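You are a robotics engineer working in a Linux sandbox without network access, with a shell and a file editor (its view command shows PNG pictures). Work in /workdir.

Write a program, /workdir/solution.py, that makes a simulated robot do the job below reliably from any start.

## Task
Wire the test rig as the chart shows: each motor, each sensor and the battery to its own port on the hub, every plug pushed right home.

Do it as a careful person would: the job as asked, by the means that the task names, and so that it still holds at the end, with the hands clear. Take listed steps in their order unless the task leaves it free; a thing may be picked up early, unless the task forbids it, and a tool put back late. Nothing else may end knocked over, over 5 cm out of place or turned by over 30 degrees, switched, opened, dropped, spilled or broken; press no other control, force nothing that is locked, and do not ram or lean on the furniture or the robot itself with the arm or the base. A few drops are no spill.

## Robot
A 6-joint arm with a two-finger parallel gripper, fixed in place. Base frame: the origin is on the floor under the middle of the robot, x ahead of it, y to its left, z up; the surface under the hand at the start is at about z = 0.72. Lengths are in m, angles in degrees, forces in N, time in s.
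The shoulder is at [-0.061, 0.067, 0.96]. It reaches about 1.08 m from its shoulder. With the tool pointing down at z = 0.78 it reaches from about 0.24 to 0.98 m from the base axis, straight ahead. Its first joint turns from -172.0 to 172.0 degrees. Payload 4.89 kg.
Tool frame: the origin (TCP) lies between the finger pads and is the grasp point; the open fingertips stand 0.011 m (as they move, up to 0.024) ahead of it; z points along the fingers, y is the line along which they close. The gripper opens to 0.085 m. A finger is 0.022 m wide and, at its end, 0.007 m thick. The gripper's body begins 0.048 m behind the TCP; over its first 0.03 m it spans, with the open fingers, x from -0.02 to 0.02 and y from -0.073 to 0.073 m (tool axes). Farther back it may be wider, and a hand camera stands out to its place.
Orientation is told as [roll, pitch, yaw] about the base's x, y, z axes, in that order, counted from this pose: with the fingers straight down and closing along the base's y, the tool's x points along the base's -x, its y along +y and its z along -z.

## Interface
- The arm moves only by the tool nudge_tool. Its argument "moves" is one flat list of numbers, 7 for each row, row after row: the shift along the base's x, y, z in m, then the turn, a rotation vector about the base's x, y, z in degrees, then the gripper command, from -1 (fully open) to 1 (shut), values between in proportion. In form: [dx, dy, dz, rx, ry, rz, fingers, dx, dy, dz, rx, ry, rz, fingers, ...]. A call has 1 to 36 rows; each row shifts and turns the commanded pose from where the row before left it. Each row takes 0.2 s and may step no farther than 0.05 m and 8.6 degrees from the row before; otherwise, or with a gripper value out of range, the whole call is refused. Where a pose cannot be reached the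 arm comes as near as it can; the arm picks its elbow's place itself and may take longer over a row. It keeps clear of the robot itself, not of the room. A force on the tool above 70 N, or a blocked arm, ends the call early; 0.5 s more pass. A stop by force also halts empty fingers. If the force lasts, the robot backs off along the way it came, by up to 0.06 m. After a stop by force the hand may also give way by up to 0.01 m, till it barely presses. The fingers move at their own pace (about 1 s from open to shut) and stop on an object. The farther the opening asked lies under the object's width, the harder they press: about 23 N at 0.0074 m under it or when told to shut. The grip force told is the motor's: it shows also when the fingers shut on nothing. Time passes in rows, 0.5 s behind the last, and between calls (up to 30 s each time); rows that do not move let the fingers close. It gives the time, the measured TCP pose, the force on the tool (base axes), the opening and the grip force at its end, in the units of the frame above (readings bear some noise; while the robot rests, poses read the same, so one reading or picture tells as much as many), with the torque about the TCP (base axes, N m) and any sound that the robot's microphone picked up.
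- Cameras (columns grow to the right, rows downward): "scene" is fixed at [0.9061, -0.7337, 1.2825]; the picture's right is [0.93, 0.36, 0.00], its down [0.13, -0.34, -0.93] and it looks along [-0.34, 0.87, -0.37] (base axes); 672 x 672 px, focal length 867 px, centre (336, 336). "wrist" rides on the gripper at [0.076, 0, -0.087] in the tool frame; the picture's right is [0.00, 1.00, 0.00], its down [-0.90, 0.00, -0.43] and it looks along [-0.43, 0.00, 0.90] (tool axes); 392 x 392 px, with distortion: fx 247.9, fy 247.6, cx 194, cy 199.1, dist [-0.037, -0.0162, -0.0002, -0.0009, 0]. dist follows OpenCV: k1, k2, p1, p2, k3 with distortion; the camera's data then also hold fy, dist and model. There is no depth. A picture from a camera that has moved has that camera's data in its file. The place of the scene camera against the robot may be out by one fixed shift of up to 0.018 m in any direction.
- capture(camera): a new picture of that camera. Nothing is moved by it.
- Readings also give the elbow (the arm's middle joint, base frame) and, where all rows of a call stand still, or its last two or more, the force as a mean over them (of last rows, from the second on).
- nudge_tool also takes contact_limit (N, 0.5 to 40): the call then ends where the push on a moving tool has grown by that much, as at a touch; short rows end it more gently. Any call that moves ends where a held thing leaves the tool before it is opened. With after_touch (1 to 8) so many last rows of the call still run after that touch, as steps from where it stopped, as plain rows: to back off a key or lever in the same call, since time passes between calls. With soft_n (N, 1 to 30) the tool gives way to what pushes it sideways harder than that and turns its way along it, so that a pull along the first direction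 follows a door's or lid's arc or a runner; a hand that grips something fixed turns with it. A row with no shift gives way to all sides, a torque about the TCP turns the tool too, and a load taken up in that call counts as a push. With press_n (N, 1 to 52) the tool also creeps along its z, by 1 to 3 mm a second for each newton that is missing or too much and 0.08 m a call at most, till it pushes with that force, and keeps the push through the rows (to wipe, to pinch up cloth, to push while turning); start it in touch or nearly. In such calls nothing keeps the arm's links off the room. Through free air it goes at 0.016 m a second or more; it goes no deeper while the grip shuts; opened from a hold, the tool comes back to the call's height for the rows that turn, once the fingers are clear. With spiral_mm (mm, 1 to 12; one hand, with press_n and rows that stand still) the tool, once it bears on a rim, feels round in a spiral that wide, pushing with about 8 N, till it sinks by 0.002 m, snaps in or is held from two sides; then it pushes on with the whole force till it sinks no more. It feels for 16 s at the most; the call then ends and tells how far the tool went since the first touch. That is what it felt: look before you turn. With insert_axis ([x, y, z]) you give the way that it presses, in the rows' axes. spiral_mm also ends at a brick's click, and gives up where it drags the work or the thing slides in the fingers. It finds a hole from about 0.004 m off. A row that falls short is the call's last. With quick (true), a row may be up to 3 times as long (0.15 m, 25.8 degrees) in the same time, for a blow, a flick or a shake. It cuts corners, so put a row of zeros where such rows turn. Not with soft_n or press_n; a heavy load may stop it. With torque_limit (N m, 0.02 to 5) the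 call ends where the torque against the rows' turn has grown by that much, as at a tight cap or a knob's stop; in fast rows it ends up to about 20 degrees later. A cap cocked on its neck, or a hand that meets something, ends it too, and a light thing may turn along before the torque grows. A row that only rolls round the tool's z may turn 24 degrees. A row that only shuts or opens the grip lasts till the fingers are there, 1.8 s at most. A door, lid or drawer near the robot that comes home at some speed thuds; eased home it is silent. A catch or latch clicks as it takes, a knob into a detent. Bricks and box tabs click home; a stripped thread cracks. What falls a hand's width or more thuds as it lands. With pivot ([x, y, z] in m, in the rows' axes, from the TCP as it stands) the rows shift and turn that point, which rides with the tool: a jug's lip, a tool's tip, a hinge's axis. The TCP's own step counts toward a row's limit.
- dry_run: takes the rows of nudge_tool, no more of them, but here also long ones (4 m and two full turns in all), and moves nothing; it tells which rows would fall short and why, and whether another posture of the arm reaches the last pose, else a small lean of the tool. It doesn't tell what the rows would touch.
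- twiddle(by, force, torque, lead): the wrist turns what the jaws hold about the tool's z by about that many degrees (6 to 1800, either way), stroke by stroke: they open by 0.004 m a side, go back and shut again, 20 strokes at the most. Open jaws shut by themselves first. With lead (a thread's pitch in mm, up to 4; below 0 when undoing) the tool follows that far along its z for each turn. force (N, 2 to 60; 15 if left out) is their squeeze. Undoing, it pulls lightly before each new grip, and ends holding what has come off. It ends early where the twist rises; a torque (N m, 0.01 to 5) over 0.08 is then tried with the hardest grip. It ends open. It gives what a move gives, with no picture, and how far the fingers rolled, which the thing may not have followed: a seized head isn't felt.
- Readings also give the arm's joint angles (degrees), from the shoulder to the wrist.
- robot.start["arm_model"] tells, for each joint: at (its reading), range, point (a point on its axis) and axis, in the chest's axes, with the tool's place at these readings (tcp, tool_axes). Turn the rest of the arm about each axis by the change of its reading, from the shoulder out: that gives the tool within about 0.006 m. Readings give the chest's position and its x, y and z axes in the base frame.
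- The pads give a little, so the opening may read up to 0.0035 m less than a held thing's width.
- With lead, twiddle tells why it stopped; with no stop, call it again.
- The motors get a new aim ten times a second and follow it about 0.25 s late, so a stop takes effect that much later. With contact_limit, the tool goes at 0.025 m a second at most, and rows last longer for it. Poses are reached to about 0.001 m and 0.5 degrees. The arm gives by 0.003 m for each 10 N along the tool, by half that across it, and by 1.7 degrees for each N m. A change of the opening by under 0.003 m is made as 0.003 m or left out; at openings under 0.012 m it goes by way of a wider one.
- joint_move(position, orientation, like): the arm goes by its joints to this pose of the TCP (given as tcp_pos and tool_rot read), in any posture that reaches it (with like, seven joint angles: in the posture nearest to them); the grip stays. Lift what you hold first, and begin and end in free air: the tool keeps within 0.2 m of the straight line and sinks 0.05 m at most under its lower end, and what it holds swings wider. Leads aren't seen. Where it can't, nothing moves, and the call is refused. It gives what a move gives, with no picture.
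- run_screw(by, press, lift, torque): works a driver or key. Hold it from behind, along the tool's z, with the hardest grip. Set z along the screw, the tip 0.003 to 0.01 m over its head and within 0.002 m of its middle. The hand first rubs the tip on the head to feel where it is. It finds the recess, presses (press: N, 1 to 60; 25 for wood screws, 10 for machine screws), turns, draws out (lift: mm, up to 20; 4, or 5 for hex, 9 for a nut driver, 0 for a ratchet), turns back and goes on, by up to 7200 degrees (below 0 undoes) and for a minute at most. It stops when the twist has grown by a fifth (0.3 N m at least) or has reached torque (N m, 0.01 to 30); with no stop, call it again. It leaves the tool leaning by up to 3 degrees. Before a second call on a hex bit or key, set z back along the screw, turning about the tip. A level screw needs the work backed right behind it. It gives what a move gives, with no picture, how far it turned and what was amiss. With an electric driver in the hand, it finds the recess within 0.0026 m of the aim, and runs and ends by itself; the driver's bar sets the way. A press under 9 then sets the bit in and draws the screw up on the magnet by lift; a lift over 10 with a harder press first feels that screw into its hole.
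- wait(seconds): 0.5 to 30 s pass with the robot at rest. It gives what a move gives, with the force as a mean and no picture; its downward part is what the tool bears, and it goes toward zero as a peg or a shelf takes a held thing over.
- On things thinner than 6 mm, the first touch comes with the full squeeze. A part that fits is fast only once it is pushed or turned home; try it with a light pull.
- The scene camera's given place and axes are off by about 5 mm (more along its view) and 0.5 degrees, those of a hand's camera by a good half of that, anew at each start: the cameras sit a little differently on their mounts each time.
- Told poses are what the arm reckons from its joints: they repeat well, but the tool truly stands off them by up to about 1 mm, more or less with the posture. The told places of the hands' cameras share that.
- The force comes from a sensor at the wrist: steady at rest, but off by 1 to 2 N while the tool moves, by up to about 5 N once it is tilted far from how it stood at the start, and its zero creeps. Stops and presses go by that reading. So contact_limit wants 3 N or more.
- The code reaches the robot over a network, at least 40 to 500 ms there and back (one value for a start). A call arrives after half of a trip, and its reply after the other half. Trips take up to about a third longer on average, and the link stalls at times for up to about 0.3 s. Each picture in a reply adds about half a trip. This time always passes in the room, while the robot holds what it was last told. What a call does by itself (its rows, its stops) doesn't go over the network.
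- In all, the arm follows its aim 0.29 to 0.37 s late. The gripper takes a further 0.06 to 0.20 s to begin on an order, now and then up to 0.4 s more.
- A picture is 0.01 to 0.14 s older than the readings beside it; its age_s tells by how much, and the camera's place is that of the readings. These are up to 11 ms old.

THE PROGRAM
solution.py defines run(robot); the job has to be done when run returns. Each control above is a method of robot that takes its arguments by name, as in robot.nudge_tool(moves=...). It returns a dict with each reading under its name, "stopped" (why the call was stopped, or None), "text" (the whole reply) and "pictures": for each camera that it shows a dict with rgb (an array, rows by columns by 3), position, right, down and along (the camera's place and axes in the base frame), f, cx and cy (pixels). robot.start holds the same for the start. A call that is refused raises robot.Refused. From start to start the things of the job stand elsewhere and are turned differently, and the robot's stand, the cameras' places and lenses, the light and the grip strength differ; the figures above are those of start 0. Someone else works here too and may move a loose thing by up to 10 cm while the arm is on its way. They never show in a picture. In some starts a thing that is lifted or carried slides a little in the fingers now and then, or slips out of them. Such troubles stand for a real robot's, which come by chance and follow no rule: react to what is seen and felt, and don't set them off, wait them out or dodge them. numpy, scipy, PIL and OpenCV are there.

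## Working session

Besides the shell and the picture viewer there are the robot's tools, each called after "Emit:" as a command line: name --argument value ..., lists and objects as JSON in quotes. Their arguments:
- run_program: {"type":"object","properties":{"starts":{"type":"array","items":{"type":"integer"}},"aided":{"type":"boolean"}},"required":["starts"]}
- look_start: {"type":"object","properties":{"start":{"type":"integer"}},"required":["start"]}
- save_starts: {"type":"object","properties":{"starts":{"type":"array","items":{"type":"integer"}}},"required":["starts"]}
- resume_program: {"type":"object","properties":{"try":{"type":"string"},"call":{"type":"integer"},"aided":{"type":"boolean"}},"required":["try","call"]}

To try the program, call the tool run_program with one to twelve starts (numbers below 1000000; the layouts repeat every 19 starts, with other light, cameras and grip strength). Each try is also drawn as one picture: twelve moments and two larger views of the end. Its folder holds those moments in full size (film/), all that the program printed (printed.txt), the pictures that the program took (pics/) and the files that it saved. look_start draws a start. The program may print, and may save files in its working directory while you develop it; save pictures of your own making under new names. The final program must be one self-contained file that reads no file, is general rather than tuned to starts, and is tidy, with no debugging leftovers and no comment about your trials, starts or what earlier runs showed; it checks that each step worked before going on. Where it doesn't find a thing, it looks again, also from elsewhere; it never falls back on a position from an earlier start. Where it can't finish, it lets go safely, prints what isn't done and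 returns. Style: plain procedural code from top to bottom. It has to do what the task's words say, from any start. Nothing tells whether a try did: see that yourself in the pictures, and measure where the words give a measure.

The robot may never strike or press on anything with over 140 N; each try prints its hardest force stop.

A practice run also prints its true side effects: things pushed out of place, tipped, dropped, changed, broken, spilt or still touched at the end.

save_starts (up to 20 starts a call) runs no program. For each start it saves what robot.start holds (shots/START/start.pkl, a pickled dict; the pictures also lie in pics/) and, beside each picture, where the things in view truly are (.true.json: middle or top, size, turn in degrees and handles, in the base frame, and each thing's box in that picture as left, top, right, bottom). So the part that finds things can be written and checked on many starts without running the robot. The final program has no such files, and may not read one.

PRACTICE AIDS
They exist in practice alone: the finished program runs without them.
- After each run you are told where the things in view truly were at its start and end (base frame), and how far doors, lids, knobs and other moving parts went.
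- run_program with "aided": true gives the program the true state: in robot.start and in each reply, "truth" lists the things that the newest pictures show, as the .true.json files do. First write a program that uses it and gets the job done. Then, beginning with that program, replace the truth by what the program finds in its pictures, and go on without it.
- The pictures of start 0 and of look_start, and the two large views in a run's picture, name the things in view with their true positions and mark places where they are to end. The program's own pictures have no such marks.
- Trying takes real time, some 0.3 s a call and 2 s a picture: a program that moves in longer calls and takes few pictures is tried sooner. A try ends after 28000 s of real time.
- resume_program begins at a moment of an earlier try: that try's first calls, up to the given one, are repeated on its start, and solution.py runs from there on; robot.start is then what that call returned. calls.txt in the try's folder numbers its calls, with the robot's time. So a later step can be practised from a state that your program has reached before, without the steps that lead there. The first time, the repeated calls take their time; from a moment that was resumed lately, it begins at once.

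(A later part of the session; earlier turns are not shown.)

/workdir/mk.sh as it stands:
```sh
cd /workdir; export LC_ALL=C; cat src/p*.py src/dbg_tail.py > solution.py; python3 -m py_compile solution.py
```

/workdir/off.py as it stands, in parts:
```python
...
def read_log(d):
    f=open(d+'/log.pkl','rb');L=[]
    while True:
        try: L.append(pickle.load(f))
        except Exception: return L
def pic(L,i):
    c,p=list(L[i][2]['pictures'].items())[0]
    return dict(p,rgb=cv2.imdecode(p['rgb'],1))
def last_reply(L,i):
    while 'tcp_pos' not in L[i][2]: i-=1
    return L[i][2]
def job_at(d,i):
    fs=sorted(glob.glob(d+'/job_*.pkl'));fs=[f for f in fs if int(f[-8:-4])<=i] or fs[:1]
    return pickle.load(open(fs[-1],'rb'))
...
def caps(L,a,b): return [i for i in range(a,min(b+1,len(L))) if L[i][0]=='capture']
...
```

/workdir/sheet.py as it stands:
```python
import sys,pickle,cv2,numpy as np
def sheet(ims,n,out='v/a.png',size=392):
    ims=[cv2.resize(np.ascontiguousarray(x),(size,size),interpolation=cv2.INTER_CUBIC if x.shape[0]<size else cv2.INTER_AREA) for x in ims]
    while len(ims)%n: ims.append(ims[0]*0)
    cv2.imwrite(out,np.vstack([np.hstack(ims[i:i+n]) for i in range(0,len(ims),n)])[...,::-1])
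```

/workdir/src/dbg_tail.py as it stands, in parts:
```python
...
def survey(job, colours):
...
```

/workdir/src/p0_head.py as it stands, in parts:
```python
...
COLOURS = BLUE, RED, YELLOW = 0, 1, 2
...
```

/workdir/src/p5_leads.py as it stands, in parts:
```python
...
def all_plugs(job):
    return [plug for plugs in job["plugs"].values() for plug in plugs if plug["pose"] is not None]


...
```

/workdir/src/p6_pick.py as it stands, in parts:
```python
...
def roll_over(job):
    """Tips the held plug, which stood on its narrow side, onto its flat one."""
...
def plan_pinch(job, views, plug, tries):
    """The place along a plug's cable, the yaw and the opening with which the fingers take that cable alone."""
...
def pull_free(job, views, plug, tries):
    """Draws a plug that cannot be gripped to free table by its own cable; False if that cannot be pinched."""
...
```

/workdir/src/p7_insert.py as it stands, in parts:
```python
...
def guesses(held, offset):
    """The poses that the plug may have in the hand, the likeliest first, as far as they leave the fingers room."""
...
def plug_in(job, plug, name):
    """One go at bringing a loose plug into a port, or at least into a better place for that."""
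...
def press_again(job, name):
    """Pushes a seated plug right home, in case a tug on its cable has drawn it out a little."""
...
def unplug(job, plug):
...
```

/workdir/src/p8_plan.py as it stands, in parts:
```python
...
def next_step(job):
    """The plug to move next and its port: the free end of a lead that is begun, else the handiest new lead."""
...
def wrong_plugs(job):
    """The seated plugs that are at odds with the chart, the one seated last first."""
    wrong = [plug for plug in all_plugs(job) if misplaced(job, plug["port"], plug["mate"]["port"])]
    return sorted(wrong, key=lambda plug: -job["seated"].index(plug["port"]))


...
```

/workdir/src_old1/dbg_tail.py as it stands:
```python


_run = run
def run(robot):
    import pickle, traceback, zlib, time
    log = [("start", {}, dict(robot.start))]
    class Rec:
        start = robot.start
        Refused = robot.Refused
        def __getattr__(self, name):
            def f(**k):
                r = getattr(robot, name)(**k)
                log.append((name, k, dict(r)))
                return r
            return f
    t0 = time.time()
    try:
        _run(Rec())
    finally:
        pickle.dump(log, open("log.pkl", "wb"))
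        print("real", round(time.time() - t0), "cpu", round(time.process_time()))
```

```bash
cd /workdir; cat > fake.py <<'E'
exec(open('off.py').read())
class Fake:
    def __init__(s,L,a,b):
        s.L=L;s.C=caps(L,a,b);s.r=dict(last_reply(L,a));s.w=0.018
    def nudge_tool(s,moves,**k):
        m=np.array(moves).reshape(-1,7);assert len(m)<=36 and np.isfinite(m).all()
        assert np.linalg.norm(m[:,:3],axis=1).max()<=0.05 and np.linalg.norm(m[:,3:6],axis=1).max()<=8.6
        R=Rotation.from_euler('xyz',s.r['tool_rot'],degrees=True)
        for x in m: R=Rotation.from_rotvec(x[3:6],degrees=True)*R
        e=R.as_euler('xyz',degrees=True);p=np.array(s.r['tcp_pos'])+m[:,:3].sum(0)
        w=(1-m[-1,6])/2*0.085
        s.r=dict(s.r,tcp_pos=p,tool_rot=e,gripper_width=w if w>0.001 else s.w,text='heard: snap' if k.get('contact_limit')==21 else '',stopped=None,contact_force=[0,0,0],**{'joint angles':[0,-e[2]]})
        return s.r
    def capture(s,camera):
        i=min(s.C,key=lambda i:np.linalg.norm(np.array(last_reply(s.L,i)['tcp_pos'])-s.r['tcp_pos']))
        return dict(pictures={camera:pic(s.L,i)})
CH=[('LEFT','M2'),('RIGHT','M3'),('ARM','M1'),('BATTERY','PWR'),('TOUCH','S3'),('COLOUR','S1'),('RANGE','S2')]
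def fake_job(d,prev,a,b):
    L=read_log(d);job=job_at(d,prev);new=job_at(d,b);F=Fake(L,a,b)
    job.update(robot=F,reply=F.r,proud={},last=(np.ones(2),False),chart=dict(CH+[c[::-1] for c in CH]),heard='',seated=list(job_at(d,a+1)['seated']))
    return job,F
if __name__=='__main__':
    for d,prev,a,b in (('runs/008_start0',619,636,692),('runs/008_start2',418,440,470),('runs/008_start15',515,530,553)):
        job,F=fake_job(d,prev,a,b);t0=time.time()
        survey(job,COLOURS if d[-1]=='0' else (YELLOW,));print(job['seated'],job['proud'],time.time()-t0)
        for p in job['plugs'][YELLOW]: print('  ',p['port'],p['pose'],p.get('sureness'),p['mate']['port'],len(p['cable']))
        print('wrong',[p['port'] for p in wrong_plugs(job)])
        st=next_step(job);print(st[1],st[0]['pose'],time.time()-t0)
        print(plan_pinch(job,job['views'][:4],st[0],1),time.time()-t0)
        F.w=0.003;pull_free(job,job['views'][:4],st[0],2);F.w=0.018
        plug_in(job,*st);print(time.time()-t0)
        p=[p for p in all_plugs(job) if p['port'] in job['seated']][0];press_again(job,p['port']);unplug(job,p);roll_over(job)
    h=np.array([0.002,0,-0.022,0,0,0])
    for o in (0,0.002,-0.002,-0.004,0.007): print(o,np.array(guesses(h,o))[:,[0,1,2,4]].tolist())
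E
python3 fake.py 2>&1 | cut -c1-260
```

```text
['S1', 'M1', 'ARM', 'S2', 'RANGE', 'BATTERY', 'PWR', 'M2', 'LEFT'] {'S1': 0.0} 20.271294116973877
   S1 [-0.014 -0.034  0.032  0.     0.     0.   ] None None 76
   S2 [-0.014 -0.068  0.032  0.     0.     0.   ] None RANGE 82
   RANGE [-0.014 -0.384  0.032  0.     0.     0.   ] None S2 82
   None [ -0.0545  -0.3574   0.0088 -19.2303   3.3397  -2.1105] 3.431610408935107 S1 76
   None [-0.1739 -0.215   0.0082 15.7025 -0.1841 -1.1295] 3.130507824294739 None 83
   None [-0.1674 -0.2329  0.0075 19.377  -1.2804  0.8814] 3.115002888882602 None 83
wrong []
COLOUR [ -0.0545  -0.3574   0.0088 -19.2303   3.3397  -2.1105] 20.272230863571167
(8, np.float64(-59.999999999999844), 0.016) 20.77759623527527
  pinch 10 3.0 [-20.  57.]
  not there
21.443981885910034
  press LEFT True 14.0
['TOUCH', 'S3', 'PWR', 'BATTERY', 'ARM', 'M1', 'COLOUR', 'S1', 'RANGE'] {} 22.231274604797363
   S1 [-0.014 -0.034  0.032  0.     0.     0.   ] None COLOUR 83
   S3 [-0.014 -0.102  0.032  0.     0.     0.   ] None TOUCH 83
   TOUCH [-0.014 -0.26   0.032  0.     0.     0.   ] None S3 83
   COLOUR [-0.014 -0.322  0.032  0.     0.     0.   ] None S1 83
   RANGE [-0.014 -0.384  0.032  0.     0.     0.   ] None None 81
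   None [-0.0952 -0.0989  0.0083 21.5279 -1.2289 -2.0021] 2.643491291864997 RANGE 81
wrong []
S2 [-0.0952 -0.0989  0.0083 21.5279 -1.2289 -2.0021] 22.232069969177246
(37, np.float64(-35.999999999999886), 0.016) 23.0079984664917
  pinch 36 3.0 [ 20. -57.]
  pose [ -75.7 -155.6    8.3   21.5   -1.2   -2. ] cinf 
  pinch 24 18.0 [-12. -38.]
24.775624990463257
  press ARM True 14.0
['PWR', 'BATTERY', 'M3', 'RIGHT', 'M1', 'ARM', 'LEFT', 'M2', 'TOUCH'] {} 8.845399856567383
   TOUCH [-0.014 -0.26   0.032  0.     0.     0.   ] None None 82
   None [-0.0248 -0.1483  0.0074 -0.2769  1.0015  0.0879] 4.174499448978832 None 84
   None [-0.0246 -0.0981  0.0071  0.9849  0.9842  2.7274] 4.151722054028442 None 84
   None [ -0.0407  -0.3613   0.0075 -13.2211   2.7188  -1.8768] 4.049389891823133 None 85
   None [ -0.0292  -0.3131   0.0067 -13.9122   0.9792  -4.0625] 3.9866169099313344 None 85
   None [-0.1162 -0.1722  0.0076 26.2777  0.6139 -1.8617] 3.586629436384791 TOUCH 82
wrong []
S3 [-0.1162 -0.1722  0.0076 26.2777  0.6139 -1.8617] 8.846304416656494
(3, np.float64(27.999999999999858), 0.016) 9.493765830993652
  pinch 11 3.0 [-18. -36.]
  not there
10.170243740081787
  press LEFT True 14.0
0 [[0.002, 0.0, -0.022, 0.0], [0.002, 0.0, -0.022, 5.0], [0.002, 0.0, -0.022, -5.0], [0.002, 0.0, -0.019999999999999997, 0.0], [0.002, 0.0, -0.024, 0.0], [0.002, 0.002, -0.022, 0.0], [0.002, -0.002, -0.022, 0.0]]
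0.002 [[0.004, 0.0, -0.022, 0.0], [0.002, 0.0, -0.018363636363636363, 0.0], [0.003, 0.0, -0.02018181818181818, 0.0], [0.004, 0.0, -0.022, 5.0], [0.004, 0.0, -0.022, -5.0], [0.004, 0.0, -0.019999999999999997, 0.0], [0.004, 0.0, -0.024, 0.0]]
-0.002 [[0.002, 0.0, -0.025636363636363634, 0.0], [0.0, 0.0, -0.022, 0.0], [0.001, 0.0, -0.023818181818181818, 0.0], [0.002, 0.0, -0.025636363636363634, 5.0], [0.002, 0.0, -0.025636363636363634, -5.0], [0.002, 0.0, -0.023636363636363636, 0.0], [0.002, 0.0, -0.
-0.004 [[-0.002, 0.0, -0.022, 0.0], [0.0, 0.0, -0.025636363636363634, 0.0], [0.002, 0.0, -0.027272727272727268, 0.0]]
0.007 [[0.009000000000000001, 0.0, -0.022, 0.0], [0.0055, 0.0, -0.015636363636363636, 0.0], [0.009000000000000001, 0.0, -0.022, 5.0], [0.009000000000000001, 0.0, -0.022, -5.0], [0.009000000000000001, 0.0, -0.019999999999999997, 0.0], [0.009000000000000001, 0.0
```

```bash
cd /workdir; sh mk.sh
```

```text
(no output)
```

Emit:
run_program --starts '[0,1,3,4,5,6,7,15]' --aided true

```text
start 0: the program ran to its end; ended at 1605 s after 949 calls; force stops 0; side effects: none; picture: runs/010_start0/film.png
truly, at the start (base frame, m): blue lead middle [0.256, 0.481, 0.723]; blue plug middle [0.284, 0.605, 0.727], turned -24.0 degrees; blue plug middle [0.33, 0.585, 0.727], turned -24.0 degrees; blue lead middle [0.336, 0.407, 0.723]; blue plug middle [0.394, 0.52, 0.727], turned -39.0 degrees; blue plug middle [0.433, 0.488, 0.727], turned -39.0 degrees; blue lead middle [0.379, 0.288, 0.725]; blue plug middle [0.435, 0.407, 0.727], turned -36.0 degrees; blue plug middle [0.469, 0.371, 0.727], turned -39.0 degrees; red lead middle [0.433, 0.375, 0.728]; red plug middle [0.539, 0.438, 0.727], turned -72.0 degrees; red plug middle [0.555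, 0.391, 0.727], turned -71.0 degrees; yellow lead middle [0.44, 0.232, 0.724]; yellow plug middle [0.533, 0.314, 0.727], turned -60.0 degrees; yellow plug middle [0.559, 0.272, 0.727], turned -61.0 degrees; yellow lead middle [0.668, 0.118, 0.725]
truly, at the end (base frame, m): blue lead middle [0.374, 0.472, 0.736]; blue plug middle [0.353, 0.639, 0.752], turned -45.0 degrees; blue plug middle [0.54, 0.453, 0.752], turned -45.0 degrees; blue lead middle [0.404, 0.416, 0.733]; blue plug middle [0.46, 0.533, 0.752], turned -45.0 degrees; blue plug middle [0.516, 0.477, 0.752], turned -45.0 degrees; blue lead middle [0.41, 0.426, 0.737]; blue plug middle [0.406, 0.586, 0.752], turned -45.0 degrees; blue plug middle [0.564, 0.428, 0.752], turned -44.0 degrees; red lead middle [0.557, 0.294, 0.737]; red plug middle [0.587, 0.403, 0.752], turned -45.0 degrees; red plug middle [0.718, 0.272, 0.752], turned -45.0 degrees; yellow lead middle [0.643, 0.214, 0.734]; yellow plug middle [0.611, 0.379, 0.752], turned -45.0 degrees; yellow plug middle [0.815, 0.175, 0.752], turned -45.0 degrees; yellow lead middle [0.683, 0.181, 0.735]
All seven leads are wired as the chart shows.
real 2348 cpu 273

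start 1: the program ran to its end; ended at 1614 s after 923 calls; force stops 0; side effects: none; picture: runs/010_start1/film.png
truly, at the start (base frame, m): blue lead middle [0.516, 0.11, 0.723]; blue plug middle [0.643, 0.121, 0.728], turned -97.0 degrees; blue plug middle [0.637, 0.071, 0.727], turned -97.0 degrees; blue lead middle [0.668, 0.101, 0.723]; blue plug middle [0.787, 0.058, 0.727], turned -121.0 degrees; blue plug middle [0.762, 0.015, 0.727], turned -121.0 degrees; blue lead middle [0.6, -0.067, 0.723]; blue plug middle [0.726, -0.049, 0.727], turned -93.0 degrees; blue plug middle [0.723, -0.099, 0.727], turned -93.0 degrees; red lead middle [0.573, -0.24, 0.723]; red plug middle [0.673, -0.163, 0.727], turned -64.0 degrees; red plug middle [0.695, -0.208, 0.727], turned -64.0 degrees; yellow lead middle [0.614, -0.337, 0.725]; yellow plug middle [0.718, -0.271, 0.727], turned -68.0 degrees; yellow plug middle [0.739, -0.315, 0.727], turned -72.0 degrees; yellow lead middle [0.599, -0.385, 0.723]
truly, at the end (base frame, m): blue lead middle [0.69, -0.034, 0.738]; blue plug middle [0.802, 0.077, 0.752], turned -90.0 degrees; blue plug middle [0.802, -0.146, 0.752], turned -90.0 degrees; blue lead middle [0.68, -0.034, 0.732]; blue plug middle [0.802, 0.002, 0.752], turned -90.0 degrees; blue plug middle [0.802, -0.078, 0.752], turned -90.0 degrees; blue lead middle [0.698, 0.019, 0.737]; blue plug middle [0.802, 0.152, 0.752], turned -90.0 degrees; blue plug middle [0.802, -0.112, 0.752], turned -90.0 degrees; red lead middle [0.696, -0.302, 0.734]; red plug middle [0.8, -0.18, 0.752], turned -90.0 degrees; red plug middle [0.8, -0.365, 0.752], turned -90.0 degrees; yellow lead middle [0.687, -0.345, 0.735]; yellow plug middle [0.8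, -0.282, 0.752], turned -90.0 degrees; yellow plug middle [0.8, -0.44, 0.752], turned -90.0 degrees; yellow lead middle [0.704, -0.358, 0.738]
All seven leads are wired as the chart shows.
real 2313 cpu 244

start 3: the program ran to its end; ended at 3721 s after 1989 calls; force stops 1, the hardest at 169 N; side effects: none; picture: runs/010_start3/film.png
truly, at the start (base frame, m): blue lead middle [0.291, 0.526, 0.724]; blue plug middle [0.334, 0.645, 0.727], turned -31.0 degrees; blue plug middle [0.377, 0.62, 0.727], turned -31.0 degrees; blue lead middle [0.367, 0.568, 0.723]; blue plug middle [0.468, 0.644, 0.727], turned -63.0 degrees; blue plug middle [0.49, 0.6, 0.727], turned -64.0 degrees; blue lead middle [0.465, 0.375, 0.723]; blue plug middle [0.518, 0.49, 0.727], turned -35.0 degrees; blue plug middle [0.559, 0.461, 0.727], turned -35.0 degrees; red lead middle [0.535, 0.323, 0.723]; red plug middle [0.62, 0.415, 0.727], turned -55.0 degrees; red plug middle [0.649, 0.375, 0.727], turned -55.0 degrees; yellow lead middle [0.64, 0.302, 0.723]; yellow plug middle [0.699, 0.416, 0.727], turned -51.0 degrees; yellow plug middle [0.731, 0.377, 0.727], turned -51.0 degrees; yellow lead middle [0.673, 0.172, 0.723]
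truly, at the end (base frame, m): blue lead middle [0.444, 0.543, 0.736]; blue plug middle [0.424, 0.71, 0.752], turned -45.0 degrees; blue plug middle [0.611, 0.523, 0.752], turned -45.0 degrees; blue lead middle [0.479, 0.499, 0.734]; blue plug middle [0.477, 0.657, 0.752], turned -45.0 degrees; blue plug middle [0.635, 0.499, 0.752], turned -45.0 degrees; blue lead middle [0.468, 0.492, 0.736]; blue plug middle [0.53, 0.604, 0.752], turned -45.0 degrees; blue plug middle [0.587, 0.547, 0.752], turned -45.0 degrees; red lead middle [0.663, 0.316, 0.732]; red plug middle [0.658, 0.474, 0.752], turned -45.0 degrees; red plug middle [0.789, 0.343, 0.752], turned -45.0 degrees; yellow lead middle [0.752, 0.267, 0.765]; yellow plug middle [0.73, 0.402, 0.752], turned -45.0 degrees; yellow plug middle [0.842, 0.29, 0.752], turned -45.0 degrees; yellow lead middle [0.741, 0.3, 0.741]
All seven leads are wired as the chart shows.
real 5179 cpu 672

start 4: the program ran to its end; ended at 2849 s after 1869 calls; force stops 0; side effects: none; picture: runs/010_start4/film.png
truly, at the start (base frame, m): blue lead middle [0.276, 0.462, 0.723]; blue plug middle [0.317, 0.582, 0.727], turned -31.0 degrees; blue plug middle [0.36, 0.556, 0.727], turned -31.0 degrees; blue lead middle [0.431, 0.492, 0.723]; blue plug middle [0.467, 0.603, 0.727], turned -12.0 degrees; blue plug middle [0.516, 0.592, 0.727], turned -12.0 degrees; blue lead middle [0.432, 0.408, 0.723]; blue plug middle [0.502, 0.514, 0.727], turned -45.0 degrees; blue plug middle [0.538, 0.479, 0.727], turned -45.0 degrees; red lead middle [0.625, 0.333, 0.723]; red plug middle [0.632, 0.466, 0.727], turned -11.0 degrees; red plug middle [0.676, 0.439, 0.727], turned -13.0 degrees; yellow lead middle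 [0.645, 0.209, 0.724]; yellow plug middle [0.64, 0.334, 0.728], turned -10.0 degrees; yellow plug middle [0.689, 0.325, 0.727], turned -9.0 degrees; yellow lead middle [0.595, 0.199, 0.726]
truly, at the end (base frame, m): blue lead middle [0.443, 0.543, 0.738]; blue plug middle [0.424, 0.71, 0.752], turned -45.0 degrees; blue plug middle [0.611, 0.523, 0.752], turned -45.0 degrees; blue lead middle [0.455, 0.515, 0.734]; blue plug middle [0.53, 0.604, 0.752], turned -45.0 degrees; blue plug middle [0.587, 0.548, 0.752], turned -45.0 degrees; blue lead middle [0.478, 0.499, 0.735]; blue plug middle [0.477, 0.657, 0.752], turned -45.0 degrees; blue plug middle [0.635, 0.499, 0.752], turned -45.0 degrees; red lead middle [0.657, 0.317, 0.737]; red plug middle [0.658, 0.474, 0.752], turned -45.0 degrees; red plug middle [0.789, 0.343, 0.752], turned -45.0 degrees; yellow lead middle [0.719, 0.279, 0.748]; yellow plug middle [0.682, 0.45, 0.752], turned -45.0 degrees; yellow plug middle [0.885, 0.246, 0.752], turned -45.0 degrees; yellow lead middle [0.699, 0.262, 0.736]
Not done: TOUCH is not properly wired to S3.
real 4029 cpu 651

start 5: the program ran to its end; ended at 2998 s after 1787 calls; force stops 0; side effects: none; picture: runs/010_start5/film.png
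truly, at the start (base frame, m): blue lead middle [0.358, 0.585, 0.725]; blue plug middle [0.42, 0.7, 0.727], turned -38.0 degrees; blue plug middle [0.454, 0.663, 0.727], turned -40.0 degrees; blue lead middle [0.368, 0.501, 0.724]; blue plug middle [0.452, 0.591, 0.727], turned -57.0 degrees; blue plug middle [0.488, 0.554, 0.727], turned -54.0 degrees; blue lead middle [0.506, 0.485, 0.725]; blue plug middle [0.538, 0.604, 0.727], turned -30.0 degrees; blue plug middle [0.585, 0.587, 0.727], turned -29.0 degrees; red lead middle [0.529, 0.435, 0.723]; red plug middle [0.634, 0.504, 0.727], turned -61.0 degrees; red plug middle [0.652, 0.458, 0.727], turned -69.0 degrees; yellow lead middle [0.648, 0.283, 0.723]; yellow plug middle [0.697, 0.389, 0.727], turned -22.0 degrees; yellow plug middle [0.743, 0.371, 0.727], turned -22.0 degrees; yellow lead middle [0.622, 0.184, 0.723]
truly, at the end (base frame, m): blue lead middle [0.51, 0.574, 0.739]; blue plug middle [0.459, 0.745, 0.752], turned -45.0 degrees; blue plug middle [0.646, 0.559, 0.752], turned -45.0 degrees; blue lead middle [0.524, 0.562, 0.743]; blue plug middle [0.67, 0.535, 0.752], turned -45.0 degrees; blue plug middle [0.512, 0.692, 0.752], turned -45.0 degrees; blue lead middle [0.499, 0.538, 0.731]; blue plug middle [0.566, 0.639, 0.752], turned -45.0 degrees; blue plug middle [0.622, 0.583, 0.752], turned -45.0 degrees; red lead middle [0.719, 0.343, 0.738]; red plug middle [0.693, 0.509, 0.752], turned -45.0 degrees; red plug middle [0.824, 0.379, 0.752], turned -45.0 degrees; yellow lead middle [0.75, 0.321, 0.735]; yellow plug middle [0.717, 0.485, 0.752], turned -45.0 degrees; yellow plug middle [0.921, 0.281, 0.752], turned -45.0 degrees; yellow lead middle [0.761, 0.22, 0.767]
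Not done: TOUCH is not properly wired to S3.
real 4313 cpu 569

start 6: the program ran to its end; ended at 1712 s after 960 calls; force stops 0; side effects: none; picture: runs/010_start6/film.png
truly, at the start (base frame, m): blue lead middle [0.309, 0.621, 0.723]; blue plug middle [0.423, 0.677, 0.727], turned -75.0 degrees; blue plug middle [0.436, 0.629, 0.727], turned -75.0 degrees; blue lead middle [0.378, 0.538, 0.723]; blue plug middle [0.49, 0.598, 0.727], turned -73.0 degrees; blue plug middle [0.505, 0.55, 0.727], turned -73.0 degrees; blue lead middle [0.474, 0.39, 0.724]; blue plug middle [0.533, 0.503, 0.727], turned -39.0 degrees; blue plug middle [0.573, 0.469, 0.728], turned -38.0 degrees; red lead middle [0.566, 0.431, 0.723]; red plug middle [0.598, 0.553, 0.727], turned -28.0 degrees; red plug middle [0.643, 0.53, 0.727], turned -27.0 degrees; yellow lead middle [0.625, 0.244, 0.724]; yellow plug middle [0.691, 0.352, 0.727], turned -45.0 degrees; yellow plug middle [0.726, 0.316, 0.727], turned -45.0 degrees; yellow lead middle [0.682, 0.281, 0.723]
truly, at the end (base frame, m): blue lead middle [0.485, 0.59, 0.741]; blue plug middle [0.459, 0.746, 0.752], turned -45.0 degrees; blue plug middle [0.646, 0.559, 0.752], turned -45.0 degrees; blue lead middle [0.491, 0.557, 0.741]; blue plug middle [0.565, 0.64, 0.752], turned -45.0 degrees; blue plug middle [0.622, 0.583, 0.752], turned -45.0 degrees; blue lead middle [0.512, 0.535, 0.736]; blue plug middle [0.512, 0.692, 0.752], turned -45.0 degrees; blue plug middle [0.67, 0.535, 0.752], turned -45.0 degrees; red lead middle [0.676, 0.363, 0.736]; red plug middle [0.693, 0.509, 0.752], turned -45.0 degrees; red plug middle [0.824, 0.379, 0.752], turned -45.0 degrees; yellow lead middle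 [0.749, 0.317, 0.737]; yellow plug middle [0.717, 0.485, 0.752], turned -45.0 degrees; yellow plug middle [0.921, 0.282, 0.752], turned -45.0 degrees; yellow lead middle [0.729, 0.352, 0.741]
All seven leads are wired as the chart shows.
real 2432 cpu 246

start 7: the program ran to its end; ended at 1288 s after 849 calls; force stops 0; side effects: none; picture: runs/010_start7/film.png
truly, at the start (base frame, m): blue lead middle [0.358, 0.525, 0.723]; blue plug middle [0.426, 0.635, 0.727], turned -41.0 degrees; blue plug middle [0.46, 0.597, 0.727], turned -47.0 degrees; blue lead middle [0.434, 0.497, 0.723]; blue plug middle [0.516, 0.593, 0.727], turned -52.0 degrees; blue plug middle [0.548, 0.556, 0.727], turned -52.0 degrees; blue lead middle [0.542, 0.313, 0.723]; blue plug middle [0.607, 0.422, 0.727], turned -42.0 degrees; blue plug middle [0.644, 0.388, 0.727], turned -42.0 degrees; red lead middle [0.623, 0.295, 0.723]; red plug middle [0.707, 0.388, 0.727], turned -53.0 degrees; red plug middle [0.737, 0.348, 0.727], turned -53.0 degrees; yellow lead middle [0.675, 0.135, 0.723]; yellow plug middle [0.716, 0.253, 0.727], turned -31.0 degrees; yellow plug middle [0.759, 0.228, 0.727], turned -31.0 degrees; yellow lead middle [0.768, 0.171, 0.723]
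truly, at the end (base frame, m): blue lead middle [0.521, 0.466, 0.739]; blue plug middle [0.495, 0.639, 0.752], turned -45.0 degrees; blue plug middle [0.682, 0.453, 0.752], turned -45.0 degrees; blue lead middle [0.542, 0.438, 0.737]; blue plug middle [0.548, 0.586, 0.752], turned -45.0 degrees; blue plug middle [0.705, 0.429, 0.752], turned -45.0 degrees; blue lead middle [0.546, 0.415, 0.733]; blue plug middle [0.601, 0.533, 0.752], turned -45.0 degrees; blue plug middle [0.658, 0.477, 0.752], turned -45.0 degrees; red lead middle [0.712, 0.257, 0.736]; red plug middle [0.728, 0.403, 0.752], turned -45.0 degrees; red plug middle [0.859, 0.273, 0.752], turned -45.0 degrees; yellow lead middle [0.774, 0.194, 0.732]; yellow plug middle [0.8, 0.331, 0.752], turned -45.0 degrees; yellow plug middle [0.912, 0.219, 0.752], turned -45.0 degrees; yellow lead middle [0.793, 0.208, 0.737]
All seven leads are wired as the chart shows.
real 1930 cpu 212

start 15: the program ran to its end; ended at 1958 s after 1248 calls; force stops 0; side effects: none; picture: runs/010_start15/film.png
truly, at the start (base frame, m): blue lead middle [0.368, 0.555, 0.723]; blue plug middle [0.417, 0.672, 0.727], turned -34.0 degrees; blue plug middle [0.459, 0.644, 0.727], turned -34.0 degrees; blue lead middle [0.434, 0.51, 0.723]; blue plug middle [0.505, 0.615, 0.727], turned -46.0 degrees; blue plug middle [0.54, 0.58, 0.727], turned -46.0 degrees; blue lead middle [0.524, 0.439, 0.723]; blue plug middle [0.586, 0.548, 0.727], turned -37.0 degrees; blue plug middle [0.625, 0.519, 0.727], turned -43.0 degrees; red lead middle [0.582, 0.389, 0.723]; red plug middle [0.667, 0.481, 0.727], turned -56.0 degrees; red plug middle [0.697, 0.441, 0.727], turned -54.0 degrees; yellow lead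 middle [0.685, 0.328, 0.723]; yellow plug middle [0.754, 0.432, 0.727], turned -45.0 degrees; yellow plug middle [0.79, 0.397, 0.727], turned -45.0 degrees; yellow lead middle [0.635, 0.209, 0.723]
truly, at the end (base frame, m): blue lead middle [0.494, 0.571, 0.741]; blue plug middle [0.459, 0.745, 0.752], turned -45.0 degrees; blue plug middle [0.646, 0.559, 0.752], turned -45.0 degrees; blue lead middle [0.51, 0.539, 0.737]; blue plug middle [0.512, 0.692, 0.752], turned -45.0 degrees; blue plug middle [0.67, 0.535, 0.752], turned -45.0 degrees; blue lead middle [0.51, 0.522, 0.734]; blue plug middle [0.565, 0.639, 0.752], turned -45.0 degrees; blue plug middle [0.622, 0.583, 0.752], turned -45.0 degrees; red lead middle [0.722, 0.346, 0.736]; red plug middle [0.693, 0.509, 0.752], turned -45.0 degrees; red plug middle [0.824, 0.379, 0.752], turned -45.0 degrees; yellow lead middle [0.76, 0.289, 0.73]; yellow plug middle [0.745, 0.441, 0.727], turned -19.0 degrees; yellow plug middle [0.921, 0.281, 0.752], turned -45.0 degrees; yellow lead middle [0.744, 0.294, 0.734]
Not done: COLOUR is not properly wired to S1.
real 2847 cpu 401
```

```bash
cd /workdir; ls; ls runs | tail -20; wc -l src/p*.py
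```

```text
__pycache__
a1.py
a2.py
a3.py
a4.py
a5.py
a6.py
a7.py
b1.py
b2.py
b3.py
b4.py
b5.py
b6.py
brief.py
c1.py
c2.py
c3.py
c4.py
c5.py
cache
cal0.pkl
calls.py
exp_base.py
fake.py
maps.py
mk.sh
off.py
pics
pics.py
runs
sheet.py
shots
solution.py
src
src_old1
src_old2
start0
v
006_start2
006_start4
006_start9
007_start0
008_start0
008_start12
008_start15
008_start2
009_start0
009_start12
009_start15
009_start2
010_start0
010_start1
010_start15
010_start3
010_start4
010_start5
010_start6
010_start7
   75 src/p0_head.py
   91 src/p1_motion.py
   98 src/p2_camera.py
  115 src/p3_rig.py
   76 src/p3z_chart.py
  273 src/p4_map.py
  127 src/p5_leads.py
  211 src/p6_pick.py
  178 src/p7_insert.py
  117 src/p8_plan.py
 1361 total
```

```bash
cd /workdir; cat src/p0_head.py src/p1_motion.py src/p2_camera.py
```

```text
"""Wire the test rig as its chart shows.

The hand camera is calibrated on the rig's ports and the chart is read. Then,
lead by lead, the loose plugs are found and their cables traced, and each plug
is picked up from above and pushed level into its port until it snaps home.

All planning is done in the rig's frame: the origin lies on the table under the
hub's PWR port, x points into the ports, y to the left and z up (m, degrees).
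"""
import itertools

import cv2
import numpy as np
from scipy import ndimage
from scipy.optimize import least_squares, linear_sum_assignment
from scipy.spatial.transform import Rotation

COLOURS = BLUE, RED, YELLOW = 0, 1, 2

# The rig's ports from left to right: place along the rig, colour.
PORTS = {
    "LEFT": (0.332, BLUE), "RIGHT": (0.257, BLUE), "ARM": (0.182, BLUE),
    "M1": (0.102, BLUE), "M2": (0.068, BLUE), "M3": (0.034, BLUE), "PWR": (0.0, RED),
    "S1": (-0.034, YELLOW), "S2": (-0.068, YELLOW), "S3": (-0.102, YELLOW),
    "BATTERY": (-0.185, RED), "TOUCH": (-0.260, YELLOW), "COLOUR": (-0.322, YELLOW), "RANGE": (-0.384, YELLOW),
}
DEVICES = ("LEFT", "RIGHT", "ARM", "BATTERY", "TOUCH", "COLOUR", "RANGE")
TABLE_Z = 0.72
PORT_Z = 0.032
BEZEL = (0.026, 0.020)
HOLES = ((0.014, 0.010), (0.0066, 0.0066), (0.017, 0.007))

BODY = np.array([0.028, 0.018, 0.015])      # a plug's body: length, width, height
NOSE = (0.012, 0.009, 0.009)                # by colour
RELIEF = 0.009
CABLE = 0.412                               # between the two strain reliefs
CORNERS = np.array(list(itertools.product((-1, 1), repeat=3)))

FULL_OPEN = 0.085
TIP = 0.0238                                # how far the nearly shut fingertips stand below the TCP
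WRIST_BACK = 0.242                          # from the TCP to the wrist
SHOULDER = np.array([0.06, 0.0, 0.96])      # on the first joint's axis, in the base frame
REACH = 0.79                                # of upper arm and forearm, with some to spare

MOST_ROUNDS = 60
MOST_TRIES = 12                             # for one port


def turn(yaw=0.0, pitch=0.0, roll=0.0):
    return Rotation.from_euler("xyz", [roll, pitch, yaw], degrees=True).as_matrix()


def heading(yaw):
    return np.array([np.cos(np.radians(yaw)), np.sin(np.radians(yaw)), 0.0])


def wrap(angle):
    return (angle + 180.0) % 360.0 - 180.0


def port_place(name):
    return np.array([0.0, PORTS[name][0], PORT_Z])


def ports_of(colour):
    return [name for name in PORTS if PORTS[name][1] == colour]


def seated_pose(name):
    return np.array([-BODY[0] / 2, PORTS[name][0], PORT_Z, 0.0, 0.0, 0.0])


def on_plug(pose, points):
    """Points given in a plug's frame (x toward the nose), in the rig's; pose: x, y, z, yaw, pitch, roll."""
    return pose[:3] + np.asarray(points) @ turn(*pose[3:]).T


# ---------------------------------------------------------------- moving the arm

def rig_frame(job):
    """The rig's origin and axes in the base frame."""
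    return job["rig"][:3], turn(job["rig"][3])


def tool_pose(job):
    """The measured place, yaw, pitch and roll of the tool in the rig's frame; the yaw counts on through half turns."""
    origin, axes = rig_frame(job)
    roll, pitch, yaw = job["reply"]["tool_rot"]
    joints = job["reply"]["joint angles"]
    wound = joints[0] - joints[-1]
    return np.array([*((job["reply"]["tcp_pos"] - origin) @ axes), wound + wrap(yaw - wound) - job["rig"][3], pitch, roll])


def tool_force(job):
    return np.array(job["reply"]["contact_force"]) @ rig_frame(job)[1]


def wrist_allows(job, place, yaw):
    origin, axes = rig_frame(job)
    x, y, _ = origin + axes @ place[:3]
    return abs(np.degrees(np.arctan2(y, x)) - 8 - job["rig"][3] - yaw) < 160


def spare_reach(job, place, yaw=0.0, pitch=0.0, roll=0.0):
    """How much farther out the arm could still put the tool in this pose."""
    origin, axes = rig_frame(job)
    wrist = origin + axes @ (np.asarray(place)[:3] + turn(yaw, pitch, roll) @ [0, 0, WRIST_BACK]) - SHOULDER
    return REACH - np.hypot(np.hypot(*wrist[:2]) - 0.1, wrist[2])


def within_reach(job, place, yaw=0.0, pitch=0.0):
    """The place itself or, if it is too far out, the nearest one that the arm reaches."""
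    origin, axes = rig_frame(job)
    inward = ((SHOULDER - origin) @ axes - place) * [1, 1, 0]
    return place + inward / np.linalg.norm(inward) * max(-spare_reach(job, place, yaw, pitch), 0.0)


def send_rows(job, steps, width, options):
    """Sends steps (shift and turn in the base frame) and notes what is heard; False if the arm was stopped."""
    if width is not None:
        job["width"] = width
    grip = np.clip(1.0 - 2.0 * job["width"] / FULL_OPEN, -1.0, 1.0)
    for first in range(0, len(steps), 36):
        rows = [float(value) for step in steps[first:first + 36] for value in (*step, grip)]
        job["reply"] = job["robot"].nudge_tool(moves=rows, **options)
        job["heard"] += " ".join(line for line in job["reply"]["text"].splitlines() if "heard" in line)
        if job["reply"]["stopped"]:
            return False
    return True


def move(job, place, yaw=0.0, pitch=0.0, roll=0.0, width=None, step=0.04, rest=0, **options):
    """Moves in a straight line to a pose in the rig's frame; False if the arm was stopped."""
    start, axes = tool_pose(job), rig_frame(job)[1]
    change = np.array([*place[:3], yaw, pitch, roll]) - start
    count = int(max(1, np.ceil(np.linalg.norm(change[:3]) / step), np.ceil(np.abs(change[3:]).sum() / 8.0)))
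    turns = [axes @ turn(*(start + change * i / count)[3:]) for i in range(count + 1)]
    steps = [(*(axes @ change[:3] / count), *Rotation.from_matrix(after @ before.T).as_rotvec(degrees=True))
             for before, after in zip(turns, turns[1:])]
    return send_rows(job, steps + [np.zeros(6)] * rest, width, options)


def shift(job, by, width=None, step=0.02, rest=0, **options):
    """Shifts the commanded pose without turning it; False if the arm was stopped."""
    by = rig_frame(job)[1] @ np.asarray(by, float)
    count = int(max(1, np.ceil(np.linalg.norm(by) / step)))
    return send_rows(job, [(*(by / count), 0, 0, 0)] * count + [np.zeros(6)] * rest, width, options)


def home_in(job, place, yaw=0.0, pitch=0.0):
    """Corrects the tool's pose in free air till it reads right."""
    for _ in range(3):
        error = np.abs(tool_pose(job) - [*place[:3], yaw, pitch, 0])
        if error[:3].max() < 0.0005 and error[3:].max() < 0.6:
            break
        if not move(job, place, yaw, pitch, step=0.005, rest=1, contact_limit=6):
            break


def rise(job, height):
    shift(job, (0, 0, max(height - tool_pose(job)[2], 0.0)), step=0.03)


def set_grip(job, width):
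    shift(job, (0, 0, 0), width=width)
    return job["reply"]["gripper_width"]

# ---------------------------------------------------------------- pictures

def make_view(picture, on_hand, opening=FULL_OPEN):
    """A picture with how blue, red and yellow each pixel is (about 1 on a plug, 0 on wood)."""
    rgb = cv2.GaussianBlur(picture["rgb"].astype(np.float32), (0, 0), 0.6)
    red, green, blue = cv2.split(rgb)
    warmth = (green - blue) / (green + 15)
    flush = (red - green) / (red + 20)
    wood = (red > 45) & (warmth > 0.05) & (warmth < 0.55) & (flush > 0) & (flush < 0.33)
    wood_warmth = float(np.median(warmth[wood])) if wood.any() else 0.25
    wood_flush = float(np.median(flush[wood])) if wood.any() else 0.15
    ground = cv2.morphologyEx(cv2.GaussianBlur(warmth, (0, 0), 2), cv2.MORPH_OPEN, np.ones((75, 75), np.uint8))
    ground = np.maximum(ground, wood_warmth)
    tints = [((blue - red) / (blue + 20) + 0.05) / 0.6,
             (flush - wood_flush) / (0.66 - wood_flush),
             (warmth - ground) / np.maximum(0.80 - ground, 0.25) * np.clip((0.48 - flush) / 0.12, 0, 1)]
    return dict(picture, smooth=rgb, tint=np.clip(np.dstack(tints), 0, 1.2).astype(np.float32),
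                contrast=(blue - red, red - green, green - blue / (1 - 0.8 * wood_warmth)), on_hand=on_hand, opening=opening)


def look(job, camera="wrist"):
    picture = job["robot"].capture(camera=camera)["pictures"][camera]
    return make_view(picture, camera == "wrist", job["reply"]["gripper_width"])


def look_from(job, place):
    """A view from a place over the table, or from as near to it as the arm reaches."""
    move(job, within_reach(job, place), width=FULL_OPEN, rest=1)
    return look(job)


def without_seated(job, view):
    """The view with the pixels marked as hidden that seated plugs cover."""
    hidden = np.zeros(view["rgb"].shape[:2], np.uint8)
    for name in job["seated"]:
        pixels = project(job, view, on_plug(seated_pose(name), CORNERS * (BODY / 2 + 0.0015)))
        if np.abs(pixels).max() < 2000:
            cv2.fillConvexPoly(hidden, cv2.convexHull(np.round(pixels).astype(np.int32)), 1)
    return dict(view, hidden=hidden)


def camera_pose(job, view):
    """A view's place and axes (right, down, along) in the rig's frame."""
    place = np.array(view["position"], float)
    axes = np.column_stack([view["right"], view["down"], view["along"]])
    if view["on_hand"]:
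        place = place + axes @ job["mount"][:3]
        axes = axes @ Rotation.from_rotvec(job["mount"][3:]).as_matrix()
    origin, rig_axes = rig_frame(job)
    return (place - origin) @ rig_axes, rig_axes.T @ axes


def project(job, view, points):
    """Pixels of points in the rig's frame; far outside the picture for those out of sight."""
    place, axes = camera_pose(job, view)
    local = (points - place) @ axes
    depth = np.maximum(local[..., 2], 1e-3)
    x, y = local[..., 0] / depth, local[..., 1] / depth
    k1, k2, p1, p2 = view.get("dist", (0, 0, 0, 0))[:4]
    r2 = np.minimum(x * x + y * y, 1.6)
    gain = 1 + k1 * r2 + k2 * r2 * r2
    x, y = x * gain + 2 * p1 * x * y + p2 * (r2 + 2 * x * x), y * gain + p1 * (r2 + 2 * y * y) + 2 * p2 * x * y
    pixels = np.stack([view["cx"] - 0.5 + view["f"] * x, view["cy"] - 0.5 + view.get("fy", view["f"]) * y], -1)
    return np.where(local[..., 2:] > 0.02, np.clip(pixels, -9999, 9999), -9999.0)


def point_at_height(job, view, pixel, height):
    place, axes = camera_pose(job, view)
    matrix = np.array([[view["f"], 0, view["cx"] - 0.5], [0, view.get("fy", view["f"]), view["cy"] - 0.5], [0, 0, 1]])
    flat = cv2.undistortPoints(np.array([[pixel]], float), matrix, np.array(view.get("dist", [0.0] * 5), float))
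    ray = axes @ np.append(flat.ravel(), 1.0)
    return place + ray * (height - place[2]) / min(ray[2], -1e-3)


def sample(image, pixels):
    """Bilinear samples of an image at an array of pixels; 0 outside."""
    flat = pixels.reshape(-1, 2).astype(np.float32)
    rows = -(-len(flat) // 1024)
    grid = np.zeros((rows * 1024, 2), np.float32)
    grid[:len(flat)] = flat
    values = cv2.remap(image, grid.reshape(rows, 1024, 2), None, cv2.INTER_LINEAR)
    return values.reshape(rows * 1024, -1)[:len(flat)].reshape(pixels.shape[:-1] + image.shape[2:])


def in_sight(view, pixels):
    """Which pixels lie in the picture and are not hidden by the gripper or a seated plug."""
    rows, columns = view["rgb"].shape[:2]
    u, v = pixels[..., 0], pixels[..., 1]
    inside = (u > 1) & (u < columns - 2) & (v > 1) & (v < rows - 2)
    if "hidden" in view:
        inside &= view["hidden"][np.clip(v, 0, rows - 1).astype(int), np.clip(u, 0, columns - 1).astype(int)] == 0
    if not view["on_hand"]:
        return inside
    gap = view["f"] * view["opening"] / 2 / 0.145 - 8
    tips = view["cy"] + 12 + 16 * (view["opening"] / FULL_OPEN) ** 2
    return inside & ((v < tips) | ((np.abs(u - view["cx"]) < gap) & (v < rows - 60)))
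```

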